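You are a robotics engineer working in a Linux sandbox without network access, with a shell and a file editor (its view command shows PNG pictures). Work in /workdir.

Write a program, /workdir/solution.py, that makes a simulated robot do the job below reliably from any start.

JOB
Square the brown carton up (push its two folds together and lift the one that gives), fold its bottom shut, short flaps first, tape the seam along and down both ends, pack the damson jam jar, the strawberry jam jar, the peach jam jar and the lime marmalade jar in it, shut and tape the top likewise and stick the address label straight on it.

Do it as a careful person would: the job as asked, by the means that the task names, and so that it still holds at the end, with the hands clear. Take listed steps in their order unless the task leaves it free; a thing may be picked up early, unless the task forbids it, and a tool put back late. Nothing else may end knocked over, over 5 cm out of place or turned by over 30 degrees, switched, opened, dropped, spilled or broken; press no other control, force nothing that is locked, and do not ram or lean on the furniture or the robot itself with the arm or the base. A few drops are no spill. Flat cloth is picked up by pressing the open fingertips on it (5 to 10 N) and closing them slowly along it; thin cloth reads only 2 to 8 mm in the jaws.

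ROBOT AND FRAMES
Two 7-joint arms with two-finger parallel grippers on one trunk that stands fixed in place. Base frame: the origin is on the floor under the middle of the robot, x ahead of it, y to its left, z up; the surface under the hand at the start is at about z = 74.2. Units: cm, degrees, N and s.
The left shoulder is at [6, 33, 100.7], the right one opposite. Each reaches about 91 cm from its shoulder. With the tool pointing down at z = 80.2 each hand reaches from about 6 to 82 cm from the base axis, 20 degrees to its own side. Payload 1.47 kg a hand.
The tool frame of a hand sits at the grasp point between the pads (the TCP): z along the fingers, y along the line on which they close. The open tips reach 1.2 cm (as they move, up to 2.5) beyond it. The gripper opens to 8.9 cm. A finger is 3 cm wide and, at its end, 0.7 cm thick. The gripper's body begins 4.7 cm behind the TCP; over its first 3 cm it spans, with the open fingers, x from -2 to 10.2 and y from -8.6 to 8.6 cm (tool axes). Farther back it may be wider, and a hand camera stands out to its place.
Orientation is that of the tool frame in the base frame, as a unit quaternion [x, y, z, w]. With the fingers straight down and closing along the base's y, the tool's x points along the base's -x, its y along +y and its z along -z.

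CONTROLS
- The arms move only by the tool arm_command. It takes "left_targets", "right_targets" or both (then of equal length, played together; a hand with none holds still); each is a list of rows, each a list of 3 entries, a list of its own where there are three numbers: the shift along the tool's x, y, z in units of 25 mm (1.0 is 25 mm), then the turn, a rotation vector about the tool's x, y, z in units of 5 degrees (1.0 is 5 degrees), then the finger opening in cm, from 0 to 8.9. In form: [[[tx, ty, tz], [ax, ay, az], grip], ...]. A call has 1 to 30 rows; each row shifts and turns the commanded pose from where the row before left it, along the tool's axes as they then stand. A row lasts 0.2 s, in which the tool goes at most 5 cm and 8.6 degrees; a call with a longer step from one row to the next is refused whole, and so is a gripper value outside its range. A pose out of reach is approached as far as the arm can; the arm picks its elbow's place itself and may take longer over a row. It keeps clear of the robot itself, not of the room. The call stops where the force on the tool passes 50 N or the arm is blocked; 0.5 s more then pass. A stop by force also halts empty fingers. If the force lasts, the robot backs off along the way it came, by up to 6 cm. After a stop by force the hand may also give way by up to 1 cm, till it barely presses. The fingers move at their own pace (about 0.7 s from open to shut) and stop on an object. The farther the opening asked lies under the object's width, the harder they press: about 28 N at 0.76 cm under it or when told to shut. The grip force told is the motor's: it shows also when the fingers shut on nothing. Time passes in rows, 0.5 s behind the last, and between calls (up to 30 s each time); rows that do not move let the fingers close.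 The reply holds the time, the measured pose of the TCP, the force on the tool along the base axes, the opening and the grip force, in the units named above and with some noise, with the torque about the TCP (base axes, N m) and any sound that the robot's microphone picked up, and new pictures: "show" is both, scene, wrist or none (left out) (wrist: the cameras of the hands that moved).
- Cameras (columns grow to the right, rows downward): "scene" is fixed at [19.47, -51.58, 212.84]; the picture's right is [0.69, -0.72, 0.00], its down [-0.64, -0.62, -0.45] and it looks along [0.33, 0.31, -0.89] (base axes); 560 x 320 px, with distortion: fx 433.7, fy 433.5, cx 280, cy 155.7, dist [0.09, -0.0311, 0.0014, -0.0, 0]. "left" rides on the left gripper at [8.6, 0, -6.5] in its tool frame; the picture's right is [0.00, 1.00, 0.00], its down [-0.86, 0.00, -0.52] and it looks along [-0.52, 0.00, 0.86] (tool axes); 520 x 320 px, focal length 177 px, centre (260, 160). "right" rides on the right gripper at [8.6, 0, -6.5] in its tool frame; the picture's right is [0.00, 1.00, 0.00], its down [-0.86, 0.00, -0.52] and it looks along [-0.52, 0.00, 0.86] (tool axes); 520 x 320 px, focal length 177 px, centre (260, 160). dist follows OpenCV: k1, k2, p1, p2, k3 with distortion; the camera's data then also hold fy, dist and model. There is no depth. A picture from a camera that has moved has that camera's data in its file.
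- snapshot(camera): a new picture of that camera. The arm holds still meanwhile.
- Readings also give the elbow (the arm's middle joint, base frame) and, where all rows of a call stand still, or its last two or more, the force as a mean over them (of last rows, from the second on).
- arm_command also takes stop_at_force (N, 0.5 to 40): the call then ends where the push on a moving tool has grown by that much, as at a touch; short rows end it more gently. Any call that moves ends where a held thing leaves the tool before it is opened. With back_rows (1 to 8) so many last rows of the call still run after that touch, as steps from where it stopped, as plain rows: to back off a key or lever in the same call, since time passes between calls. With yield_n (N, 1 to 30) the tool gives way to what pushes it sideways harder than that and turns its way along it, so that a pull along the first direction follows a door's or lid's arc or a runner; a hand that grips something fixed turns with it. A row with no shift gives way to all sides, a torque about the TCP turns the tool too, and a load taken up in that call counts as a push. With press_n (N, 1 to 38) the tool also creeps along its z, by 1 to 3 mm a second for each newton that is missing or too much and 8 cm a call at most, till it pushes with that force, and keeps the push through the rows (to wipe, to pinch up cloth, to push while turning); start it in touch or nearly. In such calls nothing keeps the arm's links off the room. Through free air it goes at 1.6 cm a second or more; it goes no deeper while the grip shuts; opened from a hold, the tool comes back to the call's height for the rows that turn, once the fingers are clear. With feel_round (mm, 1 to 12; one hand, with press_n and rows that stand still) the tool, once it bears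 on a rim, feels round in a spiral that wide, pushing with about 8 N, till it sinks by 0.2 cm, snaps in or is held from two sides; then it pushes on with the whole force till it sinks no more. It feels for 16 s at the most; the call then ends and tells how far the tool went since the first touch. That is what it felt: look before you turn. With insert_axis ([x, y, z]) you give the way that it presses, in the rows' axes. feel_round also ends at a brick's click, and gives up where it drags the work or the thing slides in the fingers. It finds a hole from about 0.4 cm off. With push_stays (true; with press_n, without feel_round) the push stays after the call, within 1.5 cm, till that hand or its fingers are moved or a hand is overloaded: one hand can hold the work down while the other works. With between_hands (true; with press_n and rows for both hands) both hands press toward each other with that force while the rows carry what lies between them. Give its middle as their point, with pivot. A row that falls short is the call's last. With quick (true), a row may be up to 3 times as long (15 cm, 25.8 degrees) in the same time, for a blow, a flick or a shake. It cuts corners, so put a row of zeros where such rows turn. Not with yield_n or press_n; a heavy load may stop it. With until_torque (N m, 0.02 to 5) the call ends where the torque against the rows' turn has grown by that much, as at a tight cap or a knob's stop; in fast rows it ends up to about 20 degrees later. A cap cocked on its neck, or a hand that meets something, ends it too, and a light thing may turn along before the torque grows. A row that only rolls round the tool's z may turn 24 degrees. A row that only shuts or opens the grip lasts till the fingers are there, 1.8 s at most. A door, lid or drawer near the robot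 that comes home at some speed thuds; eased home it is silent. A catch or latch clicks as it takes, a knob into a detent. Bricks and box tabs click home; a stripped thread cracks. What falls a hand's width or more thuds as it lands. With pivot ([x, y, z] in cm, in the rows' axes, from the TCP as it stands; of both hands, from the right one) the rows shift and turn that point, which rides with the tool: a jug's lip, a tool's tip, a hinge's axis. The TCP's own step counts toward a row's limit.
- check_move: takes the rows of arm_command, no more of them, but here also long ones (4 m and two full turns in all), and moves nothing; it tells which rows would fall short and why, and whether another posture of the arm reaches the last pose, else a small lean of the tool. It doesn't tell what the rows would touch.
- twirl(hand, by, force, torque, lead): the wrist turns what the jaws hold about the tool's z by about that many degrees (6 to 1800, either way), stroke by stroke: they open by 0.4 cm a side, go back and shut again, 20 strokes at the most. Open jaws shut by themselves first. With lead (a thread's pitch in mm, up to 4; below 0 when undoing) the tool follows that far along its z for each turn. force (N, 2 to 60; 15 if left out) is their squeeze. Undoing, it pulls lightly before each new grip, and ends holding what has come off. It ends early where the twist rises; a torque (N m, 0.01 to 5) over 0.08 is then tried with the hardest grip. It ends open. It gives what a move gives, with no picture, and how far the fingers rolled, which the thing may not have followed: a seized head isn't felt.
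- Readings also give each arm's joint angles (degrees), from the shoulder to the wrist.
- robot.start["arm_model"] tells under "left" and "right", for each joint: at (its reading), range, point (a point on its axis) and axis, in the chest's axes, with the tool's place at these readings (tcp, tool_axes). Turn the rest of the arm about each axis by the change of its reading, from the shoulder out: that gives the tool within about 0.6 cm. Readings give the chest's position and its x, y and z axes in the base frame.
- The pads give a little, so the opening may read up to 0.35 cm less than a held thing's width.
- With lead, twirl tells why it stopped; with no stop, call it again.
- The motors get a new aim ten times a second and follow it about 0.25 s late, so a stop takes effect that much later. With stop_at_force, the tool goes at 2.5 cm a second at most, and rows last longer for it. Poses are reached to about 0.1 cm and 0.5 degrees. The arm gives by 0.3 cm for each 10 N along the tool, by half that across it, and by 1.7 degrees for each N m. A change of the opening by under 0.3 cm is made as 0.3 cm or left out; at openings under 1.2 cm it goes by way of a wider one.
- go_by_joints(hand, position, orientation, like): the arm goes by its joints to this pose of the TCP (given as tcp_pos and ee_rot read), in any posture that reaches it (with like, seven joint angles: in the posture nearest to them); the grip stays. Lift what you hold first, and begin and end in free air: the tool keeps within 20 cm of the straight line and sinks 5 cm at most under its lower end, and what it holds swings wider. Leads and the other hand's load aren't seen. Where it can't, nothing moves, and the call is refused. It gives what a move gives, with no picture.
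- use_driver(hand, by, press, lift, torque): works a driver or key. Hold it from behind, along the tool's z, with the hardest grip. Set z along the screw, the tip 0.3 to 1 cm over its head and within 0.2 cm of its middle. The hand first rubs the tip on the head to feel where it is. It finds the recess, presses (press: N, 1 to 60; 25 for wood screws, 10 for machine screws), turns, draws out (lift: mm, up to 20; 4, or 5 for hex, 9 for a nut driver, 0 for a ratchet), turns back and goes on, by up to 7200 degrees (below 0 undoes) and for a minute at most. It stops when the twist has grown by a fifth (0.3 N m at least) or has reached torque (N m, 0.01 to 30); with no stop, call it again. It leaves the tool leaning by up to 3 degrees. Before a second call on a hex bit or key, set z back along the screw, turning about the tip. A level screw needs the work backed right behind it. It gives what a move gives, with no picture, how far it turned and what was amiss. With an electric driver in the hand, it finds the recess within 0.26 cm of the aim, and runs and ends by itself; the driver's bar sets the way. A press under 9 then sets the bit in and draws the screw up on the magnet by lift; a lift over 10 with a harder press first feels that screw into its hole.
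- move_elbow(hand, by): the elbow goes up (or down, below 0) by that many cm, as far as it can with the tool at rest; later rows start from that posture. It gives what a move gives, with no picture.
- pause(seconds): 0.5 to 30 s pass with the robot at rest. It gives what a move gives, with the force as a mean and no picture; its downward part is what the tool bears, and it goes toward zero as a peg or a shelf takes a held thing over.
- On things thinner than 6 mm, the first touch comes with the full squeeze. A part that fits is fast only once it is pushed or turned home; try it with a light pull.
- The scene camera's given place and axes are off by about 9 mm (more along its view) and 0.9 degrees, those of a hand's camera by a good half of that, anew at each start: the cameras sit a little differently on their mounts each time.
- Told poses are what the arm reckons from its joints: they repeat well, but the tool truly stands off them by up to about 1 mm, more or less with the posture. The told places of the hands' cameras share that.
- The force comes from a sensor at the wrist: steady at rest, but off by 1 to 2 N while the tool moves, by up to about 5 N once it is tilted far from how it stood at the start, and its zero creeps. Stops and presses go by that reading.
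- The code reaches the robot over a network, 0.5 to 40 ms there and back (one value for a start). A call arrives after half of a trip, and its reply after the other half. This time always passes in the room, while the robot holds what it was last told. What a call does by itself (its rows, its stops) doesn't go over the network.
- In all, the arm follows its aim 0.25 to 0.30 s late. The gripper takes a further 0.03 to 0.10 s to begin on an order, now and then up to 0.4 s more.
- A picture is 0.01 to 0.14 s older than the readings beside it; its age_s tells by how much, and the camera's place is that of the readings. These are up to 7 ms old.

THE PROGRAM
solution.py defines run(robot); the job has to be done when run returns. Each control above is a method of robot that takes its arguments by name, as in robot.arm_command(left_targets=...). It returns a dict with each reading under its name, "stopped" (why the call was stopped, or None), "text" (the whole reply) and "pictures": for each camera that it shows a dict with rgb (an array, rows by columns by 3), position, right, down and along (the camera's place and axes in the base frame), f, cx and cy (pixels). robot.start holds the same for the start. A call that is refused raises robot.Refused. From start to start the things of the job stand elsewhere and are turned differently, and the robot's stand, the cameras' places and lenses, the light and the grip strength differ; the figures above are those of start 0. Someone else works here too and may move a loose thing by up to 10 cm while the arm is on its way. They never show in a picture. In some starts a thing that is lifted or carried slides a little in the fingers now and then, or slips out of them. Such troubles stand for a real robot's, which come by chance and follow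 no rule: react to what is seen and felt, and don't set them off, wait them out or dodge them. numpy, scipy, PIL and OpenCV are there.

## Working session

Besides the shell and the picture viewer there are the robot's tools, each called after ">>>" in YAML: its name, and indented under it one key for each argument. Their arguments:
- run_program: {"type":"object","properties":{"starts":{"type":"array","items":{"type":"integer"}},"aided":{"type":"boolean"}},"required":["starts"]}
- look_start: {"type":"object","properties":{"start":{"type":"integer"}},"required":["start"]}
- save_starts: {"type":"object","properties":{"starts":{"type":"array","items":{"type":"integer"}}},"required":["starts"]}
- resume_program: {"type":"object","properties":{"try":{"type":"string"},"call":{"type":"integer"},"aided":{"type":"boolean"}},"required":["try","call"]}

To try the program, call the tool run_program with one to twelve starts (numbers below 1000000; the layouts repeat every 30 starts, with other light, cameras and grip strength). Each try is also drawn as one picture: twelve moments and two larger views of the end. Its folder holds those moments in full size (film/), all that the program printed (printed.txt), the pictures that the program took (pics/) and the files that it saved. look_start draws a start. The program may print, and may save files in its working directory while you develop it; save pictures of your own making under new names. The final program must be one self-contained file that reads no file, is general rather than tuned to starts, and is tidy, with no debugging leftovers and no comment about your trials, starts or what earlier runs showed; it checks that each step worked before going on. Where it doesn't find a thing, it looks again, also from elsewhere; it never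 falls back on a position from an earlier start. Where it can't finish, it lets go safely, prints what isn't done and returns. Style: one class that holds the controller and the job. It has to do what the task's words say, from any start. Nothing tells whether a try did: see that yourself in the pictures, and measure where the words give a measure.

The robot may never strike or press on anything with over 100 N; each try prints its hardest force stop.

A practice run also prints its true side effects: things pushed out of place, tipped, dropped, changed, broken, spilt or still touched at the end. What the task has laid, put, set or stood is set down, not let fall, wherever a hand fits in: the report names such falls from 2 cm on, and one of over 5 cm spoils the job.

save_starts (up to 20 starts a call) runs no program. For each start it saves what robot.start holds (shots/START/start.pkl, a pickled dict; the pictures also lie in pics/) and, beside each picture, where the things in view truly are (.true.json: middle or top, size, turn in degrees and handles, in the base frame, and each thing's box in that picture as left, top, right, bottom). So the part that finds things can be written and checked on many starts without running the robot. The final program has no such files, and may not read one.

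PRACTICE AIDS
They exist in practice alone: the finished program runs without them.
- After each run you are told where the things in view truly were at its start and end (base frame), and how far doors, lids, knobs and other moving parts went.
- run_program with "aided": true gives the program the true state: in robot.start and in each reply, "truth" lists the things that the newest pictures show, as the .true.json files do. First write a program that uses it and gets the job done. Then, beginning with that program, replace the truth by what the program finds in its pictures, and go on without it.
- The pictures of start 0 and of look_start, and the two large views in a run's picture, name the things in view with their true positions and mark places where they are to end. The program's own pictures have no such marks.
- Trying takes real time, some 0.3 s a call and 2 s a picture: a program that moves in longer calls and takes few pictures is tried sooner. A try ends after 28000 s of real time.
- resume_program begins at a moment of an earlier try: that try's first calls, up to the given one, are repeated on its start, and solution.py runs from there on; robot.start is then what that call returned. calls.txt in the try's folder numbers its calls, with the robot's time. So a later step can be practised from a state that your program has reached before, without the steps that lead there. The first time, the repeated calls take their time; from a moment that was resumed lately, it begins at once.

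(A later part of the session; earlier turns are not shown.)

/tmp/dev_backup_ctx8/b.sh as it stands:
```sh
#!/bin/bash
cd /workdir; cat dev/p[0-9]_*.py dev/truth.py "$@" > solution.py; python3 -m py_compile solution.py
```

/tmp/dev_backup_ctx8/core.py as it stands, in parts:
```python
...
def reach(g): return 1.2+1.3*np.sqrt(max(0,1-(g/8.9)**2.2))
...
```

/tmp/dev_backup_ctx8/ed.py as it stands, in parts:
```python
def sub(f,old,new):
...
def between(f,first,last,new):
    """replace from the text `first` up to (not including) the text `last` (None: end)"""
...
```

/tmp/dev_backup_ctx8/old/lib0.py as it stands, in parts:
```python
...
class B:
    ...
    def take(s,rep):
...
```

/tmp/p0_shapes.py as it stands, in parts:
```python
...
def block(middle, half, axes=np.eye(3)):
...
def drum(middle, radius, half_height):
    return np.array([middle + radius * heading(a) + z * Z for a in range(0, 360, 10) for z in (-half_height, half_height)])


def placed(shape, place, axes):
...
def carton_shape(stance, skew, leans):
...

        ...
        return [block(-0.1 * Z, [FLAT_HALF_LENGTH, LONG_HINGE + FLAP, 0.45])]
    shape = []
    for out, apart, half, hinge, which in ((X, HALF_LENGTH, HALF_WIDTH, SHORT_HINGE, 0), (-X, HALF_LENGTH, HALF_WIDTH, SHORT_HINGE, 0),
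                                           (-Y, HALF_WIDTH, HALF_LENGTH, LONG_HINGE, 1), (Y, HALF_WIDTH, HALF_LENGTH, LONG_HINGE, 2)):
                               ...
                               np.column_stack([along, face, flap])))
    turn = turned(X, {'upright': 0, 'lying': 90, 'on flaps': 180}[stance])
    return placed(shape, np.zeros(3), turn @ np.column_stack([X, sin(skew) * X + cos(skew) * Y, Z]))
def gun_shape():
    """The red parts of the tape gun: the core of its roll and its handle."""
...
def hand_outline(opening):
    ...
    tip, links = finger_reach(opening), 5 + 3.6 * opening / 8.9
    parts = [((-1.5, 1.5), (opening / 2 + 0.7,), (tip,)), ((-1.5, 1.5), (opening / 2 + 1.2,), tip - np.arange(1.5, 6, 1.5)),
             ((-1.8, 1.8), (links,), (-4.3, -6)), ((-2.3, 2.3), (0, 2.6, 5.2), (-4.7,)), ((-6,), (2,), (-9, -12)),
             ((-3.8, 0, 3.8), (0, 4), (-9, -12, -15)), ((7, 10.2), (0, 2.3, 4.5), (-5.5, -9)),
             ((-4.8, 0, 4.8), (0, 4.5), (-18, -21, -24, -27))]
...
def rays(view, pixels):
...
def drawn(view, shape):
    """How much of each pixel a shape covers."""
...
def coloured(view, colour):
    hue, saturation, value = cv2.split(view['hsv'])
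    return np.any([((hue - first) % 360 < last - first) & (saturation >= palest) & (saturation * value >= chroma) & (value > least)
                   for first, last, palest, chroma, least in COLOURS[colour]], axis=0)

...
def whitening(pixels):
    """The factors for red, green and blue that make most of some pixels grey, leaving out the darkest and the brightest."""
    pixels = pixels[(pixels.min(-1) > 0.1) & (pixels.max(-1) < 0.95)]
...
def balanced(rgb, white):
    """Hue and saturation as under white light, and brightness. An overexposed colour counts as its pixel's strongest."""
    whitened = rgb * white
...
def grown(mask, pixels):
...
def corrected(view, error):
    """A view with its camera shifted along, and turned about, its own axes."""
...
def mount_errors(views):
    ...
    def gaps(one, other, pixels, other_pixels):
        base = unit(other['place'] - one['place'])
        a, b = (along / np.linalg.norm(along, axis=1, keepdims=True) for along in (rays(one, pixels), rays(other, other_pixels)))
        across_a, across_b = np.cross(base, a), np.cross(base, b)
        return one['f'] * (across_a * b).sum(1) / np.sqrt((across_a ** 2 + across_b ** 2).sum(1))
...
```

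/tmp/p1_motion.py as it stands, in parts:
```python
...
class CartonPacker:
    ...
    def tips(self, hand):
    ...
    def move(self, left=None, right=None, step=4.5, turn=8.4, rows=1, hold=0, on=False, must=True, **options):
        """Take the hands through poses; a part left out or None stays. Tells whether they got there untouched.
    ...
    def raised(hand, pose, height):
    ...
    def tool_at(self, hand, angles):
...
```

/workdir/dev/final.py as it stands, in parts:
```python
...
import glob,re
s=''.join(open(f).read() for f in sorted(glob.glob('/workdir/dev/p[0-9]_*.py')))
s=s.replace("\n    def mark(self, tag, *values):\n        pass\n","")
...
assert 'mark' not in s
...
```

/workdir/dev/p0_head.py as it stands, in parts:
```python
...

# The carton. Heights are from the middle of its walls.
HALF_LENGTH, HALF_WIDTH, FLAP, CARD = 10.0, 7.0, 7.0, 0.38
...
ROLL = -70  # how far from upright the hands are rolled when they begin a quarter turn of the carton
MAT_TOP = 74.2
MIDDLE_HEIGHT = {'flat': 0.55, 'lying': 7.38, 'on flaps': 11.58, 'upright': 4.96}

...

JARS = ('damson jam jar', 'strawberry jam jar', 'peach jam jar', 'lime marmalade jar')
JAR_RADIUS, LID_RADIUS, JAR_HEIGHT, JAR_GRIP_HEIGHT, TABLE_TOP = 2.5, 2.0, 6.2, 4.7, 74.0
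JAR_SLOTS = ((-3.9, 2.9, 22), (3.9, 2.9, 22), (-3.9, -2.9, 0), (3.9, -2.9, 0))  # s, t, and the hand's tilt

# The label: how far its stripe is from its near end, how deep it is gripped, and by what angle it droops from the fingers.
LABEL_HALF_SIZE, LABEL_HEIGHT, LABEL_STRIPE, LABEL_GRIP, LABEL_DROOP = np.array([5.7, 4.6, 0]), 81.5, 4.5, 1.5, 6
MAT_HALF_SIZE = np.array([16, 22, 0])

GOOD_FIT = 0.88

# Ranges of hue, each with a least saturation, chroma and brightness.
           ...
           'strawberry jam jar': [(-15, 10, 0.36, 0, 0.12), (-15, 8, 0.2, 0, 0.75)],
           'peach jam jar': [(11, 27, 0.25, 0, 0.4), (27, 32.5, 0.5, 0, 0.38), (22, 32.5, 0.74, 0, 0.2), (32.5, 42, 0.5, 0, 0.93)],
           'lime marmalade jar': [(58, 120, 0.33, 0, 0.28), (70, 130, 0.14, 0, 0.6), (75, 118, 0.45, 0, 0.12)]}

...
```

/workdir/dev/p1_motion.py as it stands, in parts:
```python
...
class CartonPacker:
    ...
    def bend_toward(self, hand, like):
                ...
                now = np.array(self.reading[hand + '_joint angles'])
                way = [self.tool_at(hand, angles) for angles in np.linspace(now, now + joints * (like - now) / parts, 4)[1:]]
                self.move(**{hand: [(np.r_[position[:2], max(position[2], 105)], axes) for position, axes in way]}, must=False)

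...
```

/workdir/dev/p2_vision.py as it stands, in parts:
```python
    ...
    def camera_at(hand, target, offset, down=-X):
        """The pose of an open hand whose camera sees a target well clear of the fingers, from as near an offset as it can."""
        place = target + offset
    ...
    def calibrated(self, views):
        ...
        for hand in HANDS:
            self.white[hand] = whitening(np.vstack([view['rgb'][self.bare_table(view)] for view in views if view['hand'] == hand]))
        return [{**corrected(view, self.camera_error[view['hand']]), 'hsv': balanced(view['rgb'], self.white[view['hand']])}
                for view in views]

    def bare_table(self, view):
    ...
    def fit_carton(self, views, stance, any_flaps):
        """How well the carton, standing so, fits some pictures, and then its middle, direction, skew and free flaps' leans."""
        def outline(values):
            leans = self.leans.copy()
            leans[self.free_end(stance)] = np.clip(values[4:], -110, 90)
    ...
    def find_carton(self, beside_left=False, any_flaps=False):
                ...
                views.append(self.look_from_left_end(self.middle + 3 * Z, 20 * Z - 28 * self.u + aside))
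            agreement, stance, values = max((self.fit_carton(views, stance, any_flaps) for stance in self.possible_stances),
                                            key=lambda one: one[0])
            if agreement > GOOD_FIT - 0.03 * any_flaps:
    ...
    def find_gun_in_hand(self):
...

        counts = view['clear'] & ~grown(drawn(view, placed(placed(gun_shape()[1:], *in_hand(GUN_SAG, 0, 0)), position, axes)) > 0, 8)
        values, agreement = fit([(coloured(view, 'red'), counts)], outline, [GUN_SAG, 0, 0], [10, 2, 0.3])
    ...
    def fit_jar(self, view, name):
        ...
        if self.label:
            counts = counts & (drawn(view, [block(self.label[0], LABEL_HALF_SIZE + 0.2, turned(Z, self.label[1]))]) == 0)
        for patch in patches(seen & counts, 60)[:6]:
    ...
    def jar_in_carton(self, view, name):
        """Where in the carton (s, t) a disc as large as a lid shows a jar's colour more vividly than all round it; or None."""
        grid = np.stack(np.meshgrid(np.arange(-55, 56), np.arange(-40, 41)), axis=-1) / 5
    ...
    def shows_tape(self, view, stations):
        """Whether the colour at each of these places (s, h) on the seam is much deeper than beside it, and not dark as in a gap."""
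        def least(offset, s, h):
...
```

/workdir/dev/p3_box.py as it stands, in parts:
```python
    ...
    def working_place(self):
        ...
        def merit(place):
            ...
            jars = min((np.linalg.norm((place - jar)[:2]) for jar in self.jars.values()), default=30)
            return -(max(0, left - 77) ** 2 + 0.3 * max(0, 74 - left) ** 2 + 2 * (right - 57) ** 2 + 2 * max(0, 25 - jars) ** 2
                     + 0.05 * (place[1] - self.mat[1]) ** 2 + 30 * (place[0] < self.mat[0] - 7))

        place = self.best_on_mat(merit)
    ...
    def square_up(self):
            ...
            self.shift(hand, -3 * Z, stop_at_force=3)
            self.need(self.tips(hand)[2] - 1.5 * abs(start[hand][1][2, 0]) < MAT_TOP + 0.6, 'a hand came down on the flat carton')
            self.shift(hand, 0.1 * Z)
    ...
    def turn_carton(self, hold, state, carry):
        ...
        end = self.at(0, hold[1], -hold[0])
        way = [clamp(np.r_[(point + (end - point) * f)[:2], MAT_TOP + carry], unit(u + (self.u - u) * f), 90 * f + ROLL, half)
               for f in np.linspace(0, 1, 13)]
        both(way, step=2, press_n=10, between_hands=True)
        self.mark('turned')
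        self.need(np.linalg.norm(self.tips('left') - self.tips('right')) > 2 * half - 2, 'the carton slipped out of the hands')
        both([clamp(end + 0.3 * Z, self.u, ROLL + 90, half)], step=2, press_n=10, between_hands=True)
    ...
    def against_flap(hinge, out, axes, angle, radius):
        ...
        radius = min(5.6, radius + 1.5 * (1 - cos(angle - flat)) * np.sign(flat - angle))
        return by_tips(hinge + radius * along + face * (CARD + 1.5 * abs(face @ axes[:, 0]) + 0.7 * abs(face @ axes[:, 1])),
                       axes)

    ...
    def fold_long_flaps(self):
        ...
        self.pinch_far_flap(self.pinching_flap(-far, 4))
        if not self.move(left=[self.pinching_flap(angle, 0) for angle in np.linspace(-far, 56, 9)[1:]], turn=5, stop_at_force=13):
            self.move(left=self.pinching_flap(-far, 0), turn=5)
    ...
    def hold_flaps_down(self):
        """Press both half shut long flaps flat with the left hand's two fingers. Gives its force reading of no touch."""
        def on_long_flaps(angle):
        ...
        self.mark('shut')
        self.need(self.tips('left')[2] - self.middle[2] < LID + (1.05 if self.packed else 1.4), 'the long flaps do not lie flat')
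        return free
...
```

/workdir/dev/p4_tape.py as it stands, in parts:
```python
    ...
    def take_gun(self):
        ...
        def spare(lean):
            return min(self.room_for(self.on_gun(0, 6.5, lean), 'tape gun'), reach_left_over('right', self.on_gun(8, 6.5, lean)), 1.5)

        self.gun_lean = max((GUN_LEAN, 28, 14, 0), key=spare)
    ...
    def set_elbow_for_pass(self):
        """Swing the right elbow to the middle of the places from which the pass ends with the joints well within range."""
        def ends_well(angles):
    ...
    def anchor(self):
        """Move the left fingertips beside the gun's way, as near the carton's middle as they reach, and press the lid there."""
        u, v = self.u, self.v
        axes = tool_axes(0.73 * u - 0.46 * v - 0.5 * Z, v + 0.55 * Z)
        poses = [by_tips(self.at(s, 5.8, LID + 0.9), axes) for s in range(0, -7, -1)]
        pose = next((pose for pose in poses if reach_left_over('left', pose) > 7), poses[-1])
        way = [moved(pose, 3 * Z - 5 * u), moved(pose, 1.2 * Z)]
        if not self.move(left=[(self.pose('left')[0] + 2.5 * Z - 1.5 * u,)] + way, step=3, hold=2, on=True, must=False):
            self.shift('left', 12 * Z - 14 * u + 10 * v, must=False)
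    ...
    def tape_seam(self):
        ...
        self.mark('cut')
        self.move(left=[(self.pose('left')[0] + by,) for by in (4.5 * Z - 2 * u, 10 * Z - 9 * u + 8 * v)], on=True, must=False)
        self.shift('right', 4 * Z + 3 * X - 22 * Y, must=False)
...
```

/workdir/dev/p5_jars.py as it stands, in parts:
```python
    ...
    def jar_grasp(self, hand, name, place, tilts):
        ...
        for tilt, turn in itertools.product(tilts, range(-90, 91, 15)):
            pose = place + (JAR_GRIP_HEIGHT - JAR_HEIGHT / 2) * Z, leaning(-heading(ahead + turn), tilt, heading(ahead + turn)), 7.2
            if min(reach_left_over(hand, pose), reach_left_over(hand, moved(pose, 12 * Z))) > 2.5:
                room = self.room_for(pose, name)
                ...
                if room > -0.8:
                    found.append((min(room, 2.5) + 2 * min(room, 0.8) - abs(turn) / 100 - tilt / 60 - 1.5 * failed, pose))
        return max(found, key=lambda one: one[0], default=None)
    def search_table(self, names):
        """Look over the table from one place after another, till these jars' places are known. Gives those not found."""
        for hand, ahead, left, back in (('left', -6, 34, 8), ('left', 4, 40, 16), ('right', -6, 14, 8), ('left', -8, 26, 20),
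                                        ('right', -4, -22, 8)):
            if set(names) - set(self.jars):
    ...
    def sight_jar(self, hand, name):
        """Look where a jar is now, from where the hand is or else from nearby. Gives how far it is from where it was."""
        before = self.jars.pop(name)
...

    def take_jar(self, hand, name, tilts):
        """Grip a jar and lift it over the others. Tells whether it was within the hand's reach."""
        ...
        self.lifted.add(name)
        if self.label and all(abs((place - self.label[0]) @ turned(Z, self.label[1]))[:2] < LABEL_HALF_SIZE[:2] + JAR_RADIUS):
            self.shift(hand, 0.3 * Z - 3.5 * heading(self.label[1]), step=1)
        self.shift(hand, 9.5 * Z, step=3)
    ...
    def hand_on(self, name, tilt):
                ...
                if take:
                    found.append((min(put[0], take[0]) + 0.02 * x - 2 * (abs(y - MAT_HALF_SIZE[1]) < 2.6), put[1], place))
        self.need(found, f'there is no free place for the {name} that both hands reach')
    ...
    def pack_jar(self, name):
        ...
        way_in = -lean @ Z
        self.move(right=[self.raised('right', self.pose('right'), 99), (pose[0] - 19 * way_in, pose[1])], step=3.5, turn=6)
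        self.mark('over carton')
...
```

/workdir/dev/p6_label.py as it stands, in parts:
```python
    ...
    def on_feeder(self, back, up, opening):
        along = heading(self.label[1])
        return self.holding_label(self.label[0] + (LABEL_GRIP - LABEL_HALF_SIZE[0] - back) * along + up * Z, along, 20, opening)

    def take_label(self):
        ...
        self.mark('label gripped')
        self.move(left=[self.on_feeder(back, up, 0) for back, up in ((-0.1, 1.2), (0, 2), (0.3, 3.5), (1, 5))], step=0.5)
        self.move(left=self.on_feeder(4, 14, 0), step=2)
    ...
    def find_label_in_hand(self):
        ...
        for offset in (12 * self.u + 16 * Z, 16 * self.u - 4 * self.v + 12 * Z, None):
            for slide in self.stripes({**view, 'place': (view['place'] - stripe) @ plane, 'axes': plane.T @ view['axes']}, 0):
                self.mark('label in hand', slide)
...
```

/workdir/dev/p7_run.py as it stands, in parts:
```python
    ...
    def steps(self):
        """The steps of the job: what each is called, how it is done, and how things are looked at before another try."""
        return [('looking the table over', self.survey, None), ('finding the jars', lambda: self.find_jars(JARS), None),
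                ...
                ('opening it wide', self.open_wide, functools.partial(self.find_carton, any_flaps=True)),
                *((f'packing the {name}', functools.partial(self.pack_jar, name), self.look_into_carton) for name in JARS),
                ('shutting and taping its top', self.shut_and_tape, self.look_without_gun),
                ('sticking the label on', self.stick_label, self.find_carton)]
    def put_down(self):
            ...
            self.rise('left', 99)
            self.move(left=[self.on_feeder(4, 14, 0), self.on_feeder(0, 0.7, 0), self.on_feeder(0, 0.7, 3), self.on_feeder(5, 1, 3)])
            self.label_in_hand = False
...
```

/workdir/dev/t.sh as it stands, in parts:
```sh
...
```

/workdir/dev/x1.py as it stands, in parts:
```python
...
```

```bash
cd /workdir && mkdir -p dev/before_tidy && cp dev/p*.py dev/before_tidy/ && cat > /tmp/e.py <<'E'
exec(open('/workdir/dev/ed.py').read())
f='p0_head.py'
sub(f,"# The label: how far its stripe is from its near end, how deep it is gripped, and by what angle it droops from the fingers.",
"# The label: how far its stripe is from its near end, how deep it is gripped, and by what angle it droops.")
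sub(f,"""(22, 32.5, 0.74, 0, 0.2), (32.5, 42, 0.5, 0, 0.93)],""","""(22, 32.5, 0.74, 0, 0.2),
                             (32.5, 42, 0.5, 0, 0.93)],""")
sub(f,"""MAT_TOP = 74.2
""","")
sub(f,"""MAT_HALF_SIZE = np.array([16, 22, 0])

GOOD_FIT = 0.88
""","""
GOOD_FIT = 0.88  # how well the carton's outline has to agree with a picture
""")
sub(f,"""# The carton. Heights""","""# The table and its packing mat.
TABLE_TOP, MAT_TOP, MAT_HALF_SIZE = 74.0, 74.2, np.array([16, 22, 0])

# The carton. Heights""")
sub(f,"JAR_RADIUS, LID_RADIUS, JAR_HEIGHT, JAR_GRIP_HEIGHT, TABLE_TOP = 2.5, 2.0, 6.2, 4.7, 74.0","JAR_RADIUS, LID_RADIUS, JAR_HEIGHT, JAR_GRIP_HEIGHT = 2.5, 2.0, 6.2, 4.7")
sub(f,"JARS = (","# The jars, and their places in the carton.\nJARS = (")
f='p0_shapes.py'
sub(f,"""    return np.array([middle + radius * heading(a) + z * Z for a in range(0, 360, 10) for z in (-half_height, half_height)])""",
"""    return np.array([middle + radius * heading(angle) + height * Z
                     for angle in range(0, 360, 10) for height in (-half_height, half_height)])""")
between(f,"    shape = []\n","    turn = turned(X, {'upright'","XX") if False else None
s=open('/workdir/dev/'+f).read(); i=s.index("    shape = []\n"); j=s.index("    turn = turned(X, {'upright'")
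s=s[:i]+'''    shape, short, long = [], (HALF_LENGTH, HALF_WIDTH, SHORT_HINGE), (HALF_WIDTH, HALF_LENGTH, LONG_HINGE)
    for out, (apart, half, hinge), which in ((X, short, 0), (-X, short, 0), (-Y, long, 1), (Y, long, 2)):
        along = np.cross(Z, out)
        shape.append(block((apart + CARD / 2) * out, [half + CARD, CARD / 2, LONG_HINGE],
                           np.column_stack([along, out, Z])))
        for end, lean in zip((-Z, Z), leans[:, which]):
            flap, face = cos(lean) * end - sin(lean) * out, sin(lean) * end + cos(lean) * out
            shape.append(block(apart * out + hinge * end + FLAP / 2 * flap + CARD / 2 * face,
                               [half, CARD / 2, FLAP / 2], np.column_stack([along, face, flap])))
'''+s[j:]; open('/workdir/dev/'+f,'w').write(s)
sub(f,"""    parts = [((-1.5, 1.5), (opening / 2 + 0.7,), (tip,)), ((-1.5, 1.5), (opening / 2 + 1.2,), tip - np.arange(1.5, 6, 1.5)),
""","""    parts = [((-1.5, 1.5), (opening / 2 + 0.7,), (tip,)),
             ((-1.5, 1.5), (opening / 2 + 1.2,), tip - np.arange(1.5, 6, 1.5)),
""")
sub(f,"""    return np.any([((hue - first) % 360 < last - first) & (saturation >= palest) & (saturation * value >= chroma) & (value > least)
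                   for first, last, palest, chroma, least in COLOURS[colour]], axis=0)""",
"""    return np.any([((hue - first) % 360 < last - first) & (saturation >= palest) & (saturation * value >= chroma)
                   & (value > least) for first, last, palest, chroma, least in COLOURS[colour]], axis=0)""")
sub(f,"The factors for red, green and blue that make most of some pixels grey, leaving out the darkest and the brightest.","The factors for red, green and blue that make most of some pixels grey, but for the darkest and brightest.")
sub(f,"Hue and saturation as under white light, and brightness. An overexposed colour counts as its pixel's strongest.","Hue and saturation as under white light, and brightness. An overexposed channel counts as the strongest.")
sub(f,"""        a, b = (along / np.linalg.norm(along, axis=1, keepdims=True) for along in (rays(one, pixels), rays(other, other_pixels)))""",
"""        a, b = (along / np.linalg.norm(along, axis=1, keepdims=True)
                for along in (rays(one, pixels), rays(other, other_pixels)))""")
f='p1_motion.py'
sub(f,"""                way = [self.tool_at(hand, angles) for angles in np.linspace(now, now + joints * (like - now) / parts, 4)[1:]]
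                self.move(**{hand: [(np.r_[position[:2], max(position[2], 105)], axes) for position, axes in way]}, must=False)""",
"""                way = [self.tool_at(hand, now + joints * (like - now) * f / parts) for f in (1 / 3, 2 / 3, 1)]
                way = [(np.r_[position[:2], max(position[2], 105)], axes) for position, axes in way]
                self.move(**{hand: way}, must=False)""")
f='p2_vision.py'
sub(f,"The pose of an open hand whose camera sees a target well clear of the fingers, from as near an offset as it can.","The pose of an open hand whose camera sees a target clear of the fingers, from as near an offset as it can.")
sub(f,"""            self.white[hand] = whitening(np.vstack([view['rgb'][self.bare_table(view)] for view in views if view['hand'] == hand]))
        return [{**corrected(view, self.camera_error[view['hand']]), 'hsv': balanced(view['rgb'], self.white[view['hand']])}
                for view in views]""","""            self.white[hand] = whitening(np.vstack([view['rgb'][self.bare_table(view)]
                                                    for view in views if view['hand'] == hand]))
        return [{**corrected(view, self.camera_error[view['hand']]),
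                 'hsv': balanced(view['rgb'], self.white[view['hand']])} for view in views]""")
sub(f,"How well the carton, standing so, fits some pictures, and then its middle, direction, skew and free flaps' leans.","How well the carton, standing so, fits some pictures, and its middle, direction, skew and flaps' leans.")
sub(f,"""            agreement, stance, values = max((self.fit_carton(views, stance, any_flaps) for stance in self.possible_stances),
                                            key=lambda one: one[0])""","""            fits = [self.fit_carton(views, stance, any_flaps) for stance in self.possible_stances]
            agreement, stance, values = max(fits, key=lambda one: one[0])""")
sub(f,"""        counts = view['clear'] & ~grown(drawn(view, placed(placed(gun_shape()[1:], *in_hand(GUN_SAG, 0, 0)), position, axes)) > 0, 8)""",
"""        handle = drawn(view, placed(placed(gun_shape()[1:], *in_hand(GUN_SAG, 0, 0)), position, axes))
        counts = view['clear'] & ~grown(handle > 0, 8)""")
sub(f,"""            counts = counts & (drawn(view, [block(self.label[0], LABEL_HALF_SIZE + 0.2, turned(Z, self.label[1]))]) == 0)""",
"""            label = block(self.label[0], LABEL_HALF_SIZE + 0.2, turned(Z, self.label[1]))
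            counts = counts & (drawn(view, [label]) == 0)""")
sub(f,"Where in the carton (s, t) a disc as large as a lid shows a jar's colour more vividly than all round it; or None.","Where in the carton (s, t) a disc like a lid shows a jar's colour more vividly than all round it; or None.")
sub(f,"Whether the colour at each of these places (s, h) on the seam is much deeper than beside it, and not dark as in a gap.","Whether the colour at these places (s, h) on the seam is deeper than beside it, and not dark as in a gap.")
f='p3_box.py'
sub(f,"""            return -(max(0, left - 77) ** 2 + 0.3 * max(0, 74 - left) ** 2 + 2 * (right - 57) ** 2 + 2 * max(0, 25 - jars) ** 2
                     + 0.05 * (place[1] - self.mat[1]) ** 2 + 30 * (place[0] < self.mat[0] - 7))""",
"""            return -(max(0, left - 77) ** 2 + 0.3 * max(0, 74 - left) ** 2 + 2 * (right - 57) ** 2
                     + 2 * max(0, 25 - jars) ** 2 + 0.05 * (place[1] - self.mat[1]) ** 2
                     + 30 * (place[0] < self.mat[0] - 7))""")
sub(f,"""            self.need(self.tips(hand)[2] - 1.5 * abs(start[hand][1][2, 0]) < MAT_TOP + 0.6, 'a hand came down on the flat carton')""",
"""            lowest = self.tips(hand)[2] - 1.5 * abs(start[hand][1][2, 0])
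            self.need(lowest < MAT_TOP + 0.6, 'a hand came down on the flat carton')""")
sub(f,"""        u, v = self.u, self.v

        back = np.interp""","""        u, v = self.u, self.v
        back = np.interp""")
sub(f,"""        way = [clamp(np.r_[(point + (end - point) * f)[:2], MAT_TOP + carry], unit(u + (self.u - u) * f), 90 * f + ROLL, half)
               for f in np.linspace(0, 1, 13)]""","""        way = [clamp(np.r_[(point + (end - point) * f)[:2], MAT_TOP + carry], unit(u + (self.u - u) * f),
                     90 * f + ROLL, half) for f in np.linspace(0, 1, 13)]""")
sub(f,"""        self.need(np.linalg.norm(self.tips('left') - self.tips('right')) > 2 * half - 2, 'the carton slipped out of the hands')""",
"""        apart = np.linalg.norm(self.tips('left') - self.tips('right'))
        self.need(apart > 2 * half - 2, 'the carton slipped out of the hands')""")
sub(f,"""        return by_tips(hinge + radius * along + face * (CARD + 1.5 * abs(face @ axes[:, 0]) + 0.7 * abs(face @ axes[:, 1])),
                       axes)""","""        off = CARD + 1.5 * abs(face @ axes[:, 0]) + 0.7 * abs(face @ axes[:, 1])
        return by_tips(hinge + radius * along + off * face, axes)""")
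sub(f,"""        if not self.move(left=[self.pinching_flap(angle, 0) for angle in np.linspace(-far, 56, 9)[1:]], turn=5, stop_at_force=13):""",
"""        folding = [self.pinching_flap(angle, 0) for angle in np.linspace(-far, 56, 9)[1:]]
        if not self.move(left=folding, turn=5, stop_at_force=13):""")
sub(f,"Press both half shut long flaps flat with the left hand's two fingers. Gives its force reading of no touch.","Press both half shut long flaps flat with the left hand's two fingers. Gives its reading of no touch.")
sub(f,"""        self.need(self.tips('left')[2] - self.middle[2] < LID + (1.05 if self.packed else 1.4), 'the long flaps do not lie flat')""",
"""        over_lid = self.tips('left')[2] - self.middle[2] - LID
        self.need(over_lid < (1.05 if self.packed else 1.4), 'the long flaps do not lie flat')""")
f='p4_tape.py'
sub(f,"""            return min(self.room_for(self.on_gun(0, 6.5, lean), 'tape gun'), reach_left_over('right', self.on_gun(8, 6.5, lean)), 1.5)""",
"""            return min(self.room_for(self.on_gun(0, 6.5, lean), 'tape gun'),
                       reach_left_over('right', self.on_gun(8, 6.5, lean)), 1.5)""")
sub(f,"Swing the right elbow to the middle of the places from which the pass ends with the joints well within range.","Swing the right elbow to the middle of the places from which the pass ends with the joints within range.")
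sub(f,"Move the left fingertips beside the gun's way, as near the carton's middle as they reach, and press the lid there.","Press the lid with the left fingertips beside the gun's way, as near the carton's middle as they reach.")
sub(f,"""        if not self.move(left=[(self.pose('left')[0] + 2.5 * Z - 1.5 * u,)] + way, step=3, hold=2, on=True, must=False):""","""        off_lid = (self.pose('left')[0] + 2.5 * Z - 1.5 * u,)
        if not self.move(left=[off_lid] + way, step=3, hold=2, on=True, must=False):""")
sub(f,"""        self.move(left=[(self.pose('left')[0] + by,) for by in (4.5 * Z - 2 * u, 10 * Z - 9 * u + 8 * v)], on=True, must=False)""",
"""        away = [(self.pose('left')[0] + by,) for by in (4.5 * Z - 2 * u, 10 * Z - 9 * u + 8 * v)]
        self.move(left=away, on=True, must=False)""")
f='p5_jars.py'
sub(f,"""            pose = place + (JAR_GRIP_HEIGHT - JAR_HEIGHT / 2) * Z, leaning(-heading(ahead + turn), tilt, heading(ahead + turn)), 7.2
""","""            toward = heading(ahead + turn)
            pose = place + (JAR_GRIP_HEIGHT - JAR_HEIGHT / 2) * Z, leaning(-toward, tilt, toward), 7.2
""")
sub(f,"""                    found.append((min(room, 2.5) + 2 * min(room, 0.8) - abs(turn) / 100 - tilt / 60 - 1.5 * failed, pose))""",
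"""                    merit = min(room, 2.5) + 2 * min(room, 0.8) - abs(turn) / 100 - tilt / 60 - 1.5 * failed
                    found.append((merit, pose))""")
sub(f,"Look over the table from one place after another, till these jars' places are known. Gives those not found.","Look over the table from one place after another, till these jars are found. Gives those that are not.")
sub(f,"""('right', -6, 14, 8), ('left', -8, 26, 20),
                                        ('right', -4, -22, 8)):""","""('right', -6, 14, 8),
                                        ('left', -8, 26, 20), ('right', -4, -22, 8)):""")
sub(f,"Look where a jar is now, from where the hand is or else from nearby. Gives how far it is from where it was.","Look where a jar is now, from where the hand is or else from nearby. Gives how far it has moved.")
sub(f,"""        if self.label and all(abs((place - self.label[0]) @ turned(Z, self.label[1]))[:2] < LABEL_HALF_SIZE[:2] + JAR_RADIUS):
""","""        if self.under_label(place):
""")
sub(f,"""    def take_jar(self""",'''    def under_label(self, place):
        """Whether a jar stands partly under the end of the label that overhangs its feeder."""
        if not self.label:
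            return False
        return all(abs((place - self.label[0]) @ turned(Z, self.label[1]))[:2] < LABEL_HALF_SIZE[:2] + JAR_RADIUS)

    def take_jar(self''')
sub(f,"""                    found.append((min(put[0], take[0]) + 0.02 * x - 2 * (abs(y - MAT_HALF_SIZE[1]) < 2.6), put[1], place))""",
"""                    on_edge = abs(y - MAT_HALF_SIZE[1]) < 2.6
                    found.append((min(put[0], take[0]) + 0.02 * x - 2 * on_edge, put[1], place))""")
sub(f,"""        self.move(right=[self.raised('right', self.pose('right'), 99), (pose[0] - 19 * way_in, pose[1])], step=3.5, turn=6)""",
"""        lifted = self.raised('right', self.pose('right'), 99)
        self.move(right=[lifted, (pose[0] - 19 * way_in, pose[1])], step=3.5, turn=6)""")
f='p6_label.py'
sub(f,"""        return self.holding_label(self.label[0] + (LABEL_GRIP - LABEL_HALF_SIZE[0] - back) * along + up * Z, along, 20, opening)""",
"""        tips = self.label[0] + (LABEL_GRIP - LABEL_HALF_SIZE[0] - back) * along + up * Z
        return self.holding_label(tips, along, 20, opening)""")
sub(f,"""        self.move(left=[self.on_feeder(back, up, 0) for back, up in ((-0.1, 1.2), (0, 2), (0.3, 3.5), (1, 5))], step=0.5)""",
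"""        peeling = [self.on_feeder(back, up, 0) for back, up in ((-0.1, 1.2), (0, 2), (0.3, 3.5), (1, 5))]
        self.move(left=peeling, step=0.5)""")
sub(f,"""            for slide in self.stripes({**view, 'place': (view['place'] - stripe) @ plane, 'axes': plane.T @ view['axes']}, 0):""",
"""            over_label = {**view, 'place': (view['place'] - stripe) @ plane, 'axes': plane.T @ view['axes']}
            for slide in self.stripes(over_label, 0):""")
f='p7_run.py'
sub(f,"The steps of the job: what each is called, how it is done, and how things are looked at before another try.","The steps of the job: what each is called, how it is done, and how to look things over before another try.")
sub(f,"""                *((f'packing the {name}', functools.partial(self.pack_jar, name), self.look_into_carton) for name in JARS),""",
"""                *((f'packing the {name}', functools.partial(self.pack_jar, name), self.look_into_carton)
                  for name in JARS),""")
sub(f,"""            self.move(left=[self.on_feeder(4, 14, 0), self.on_feeder(0, 0.7, 0), self.on_feeder(0, 0.7, 3), self.on_feeder(5, 1, 3)])""",
"""            self.move(left=[self.on_feeder(*place) for place in ((4, 14, 0), (0, 0.7, 0), (0, 0.7, 3), (5, 1, 3))])""")
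E
python3 /tmp/e.py; python3 dev/final.py; grep -n '.\{121,\}' solution.py
```

```text
1716 lines
553:        """The pose of an open hand whose camera sees a target clear of the fingers, from as near an offset as it can."""
817:            printed = drawn(view, [block(np.r_[guess[:2], height], LABEL_HALF_SIZE - [1.2, 0.8, 0], turned(Z, guess[2]))])
```

```bash
cd /workdir && cat > /tmp/e.py <<'E'
exec(open('/workdir/dev/ed.py').read())
f='p2_vision.py'
sub(f,"The pose of an open hand whose camera sees a target clear of the fingers, from as near an offset as it can.","The pose of an open hand whose camera sees a target past the fingers, from as near an offset as it can.")
sub(f,"""            printed = drawn(view, [block(np.r_[guess[:2], height], LABEL_HALF_SIZE - [1.2, 0.8, 0], turned(Z, guess[2]))])
            found.append(fit([(paper | (printed > 0), view['clear'])], outline, guess, [1.5, 1.5, 6], (3, 1.5)))""",
"""            printed = outline(guess, LABEL_HALF_SIZE - [1.2, 0.8, 0])[0] > 0
            found.append(fit([(paper | printed, view['clear'])], outline, guess, [1.5, 1.5, 6], (3, 1.5)))""")
sub(f,"""        def outline(values):
            return [drawn(view, [block(np.r_[values[:2], height], LABEL_HALF_SIZE, turned(Z, values[2]))])]""",
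"""        def outline(values, half=LABEL_HALF_SIZE):
            return [drawn(view, [block(np.r_[values[:2], height], half, turned(Z, values[2]))])]""")
E
python3 /tmp/e.py; python3 dev/final.py; grep -n '.\{121,\}' solution.py; cp solution.py dev/final_088.py; dev/b.sh dev/x1.py
```

```text
1716 lines
```

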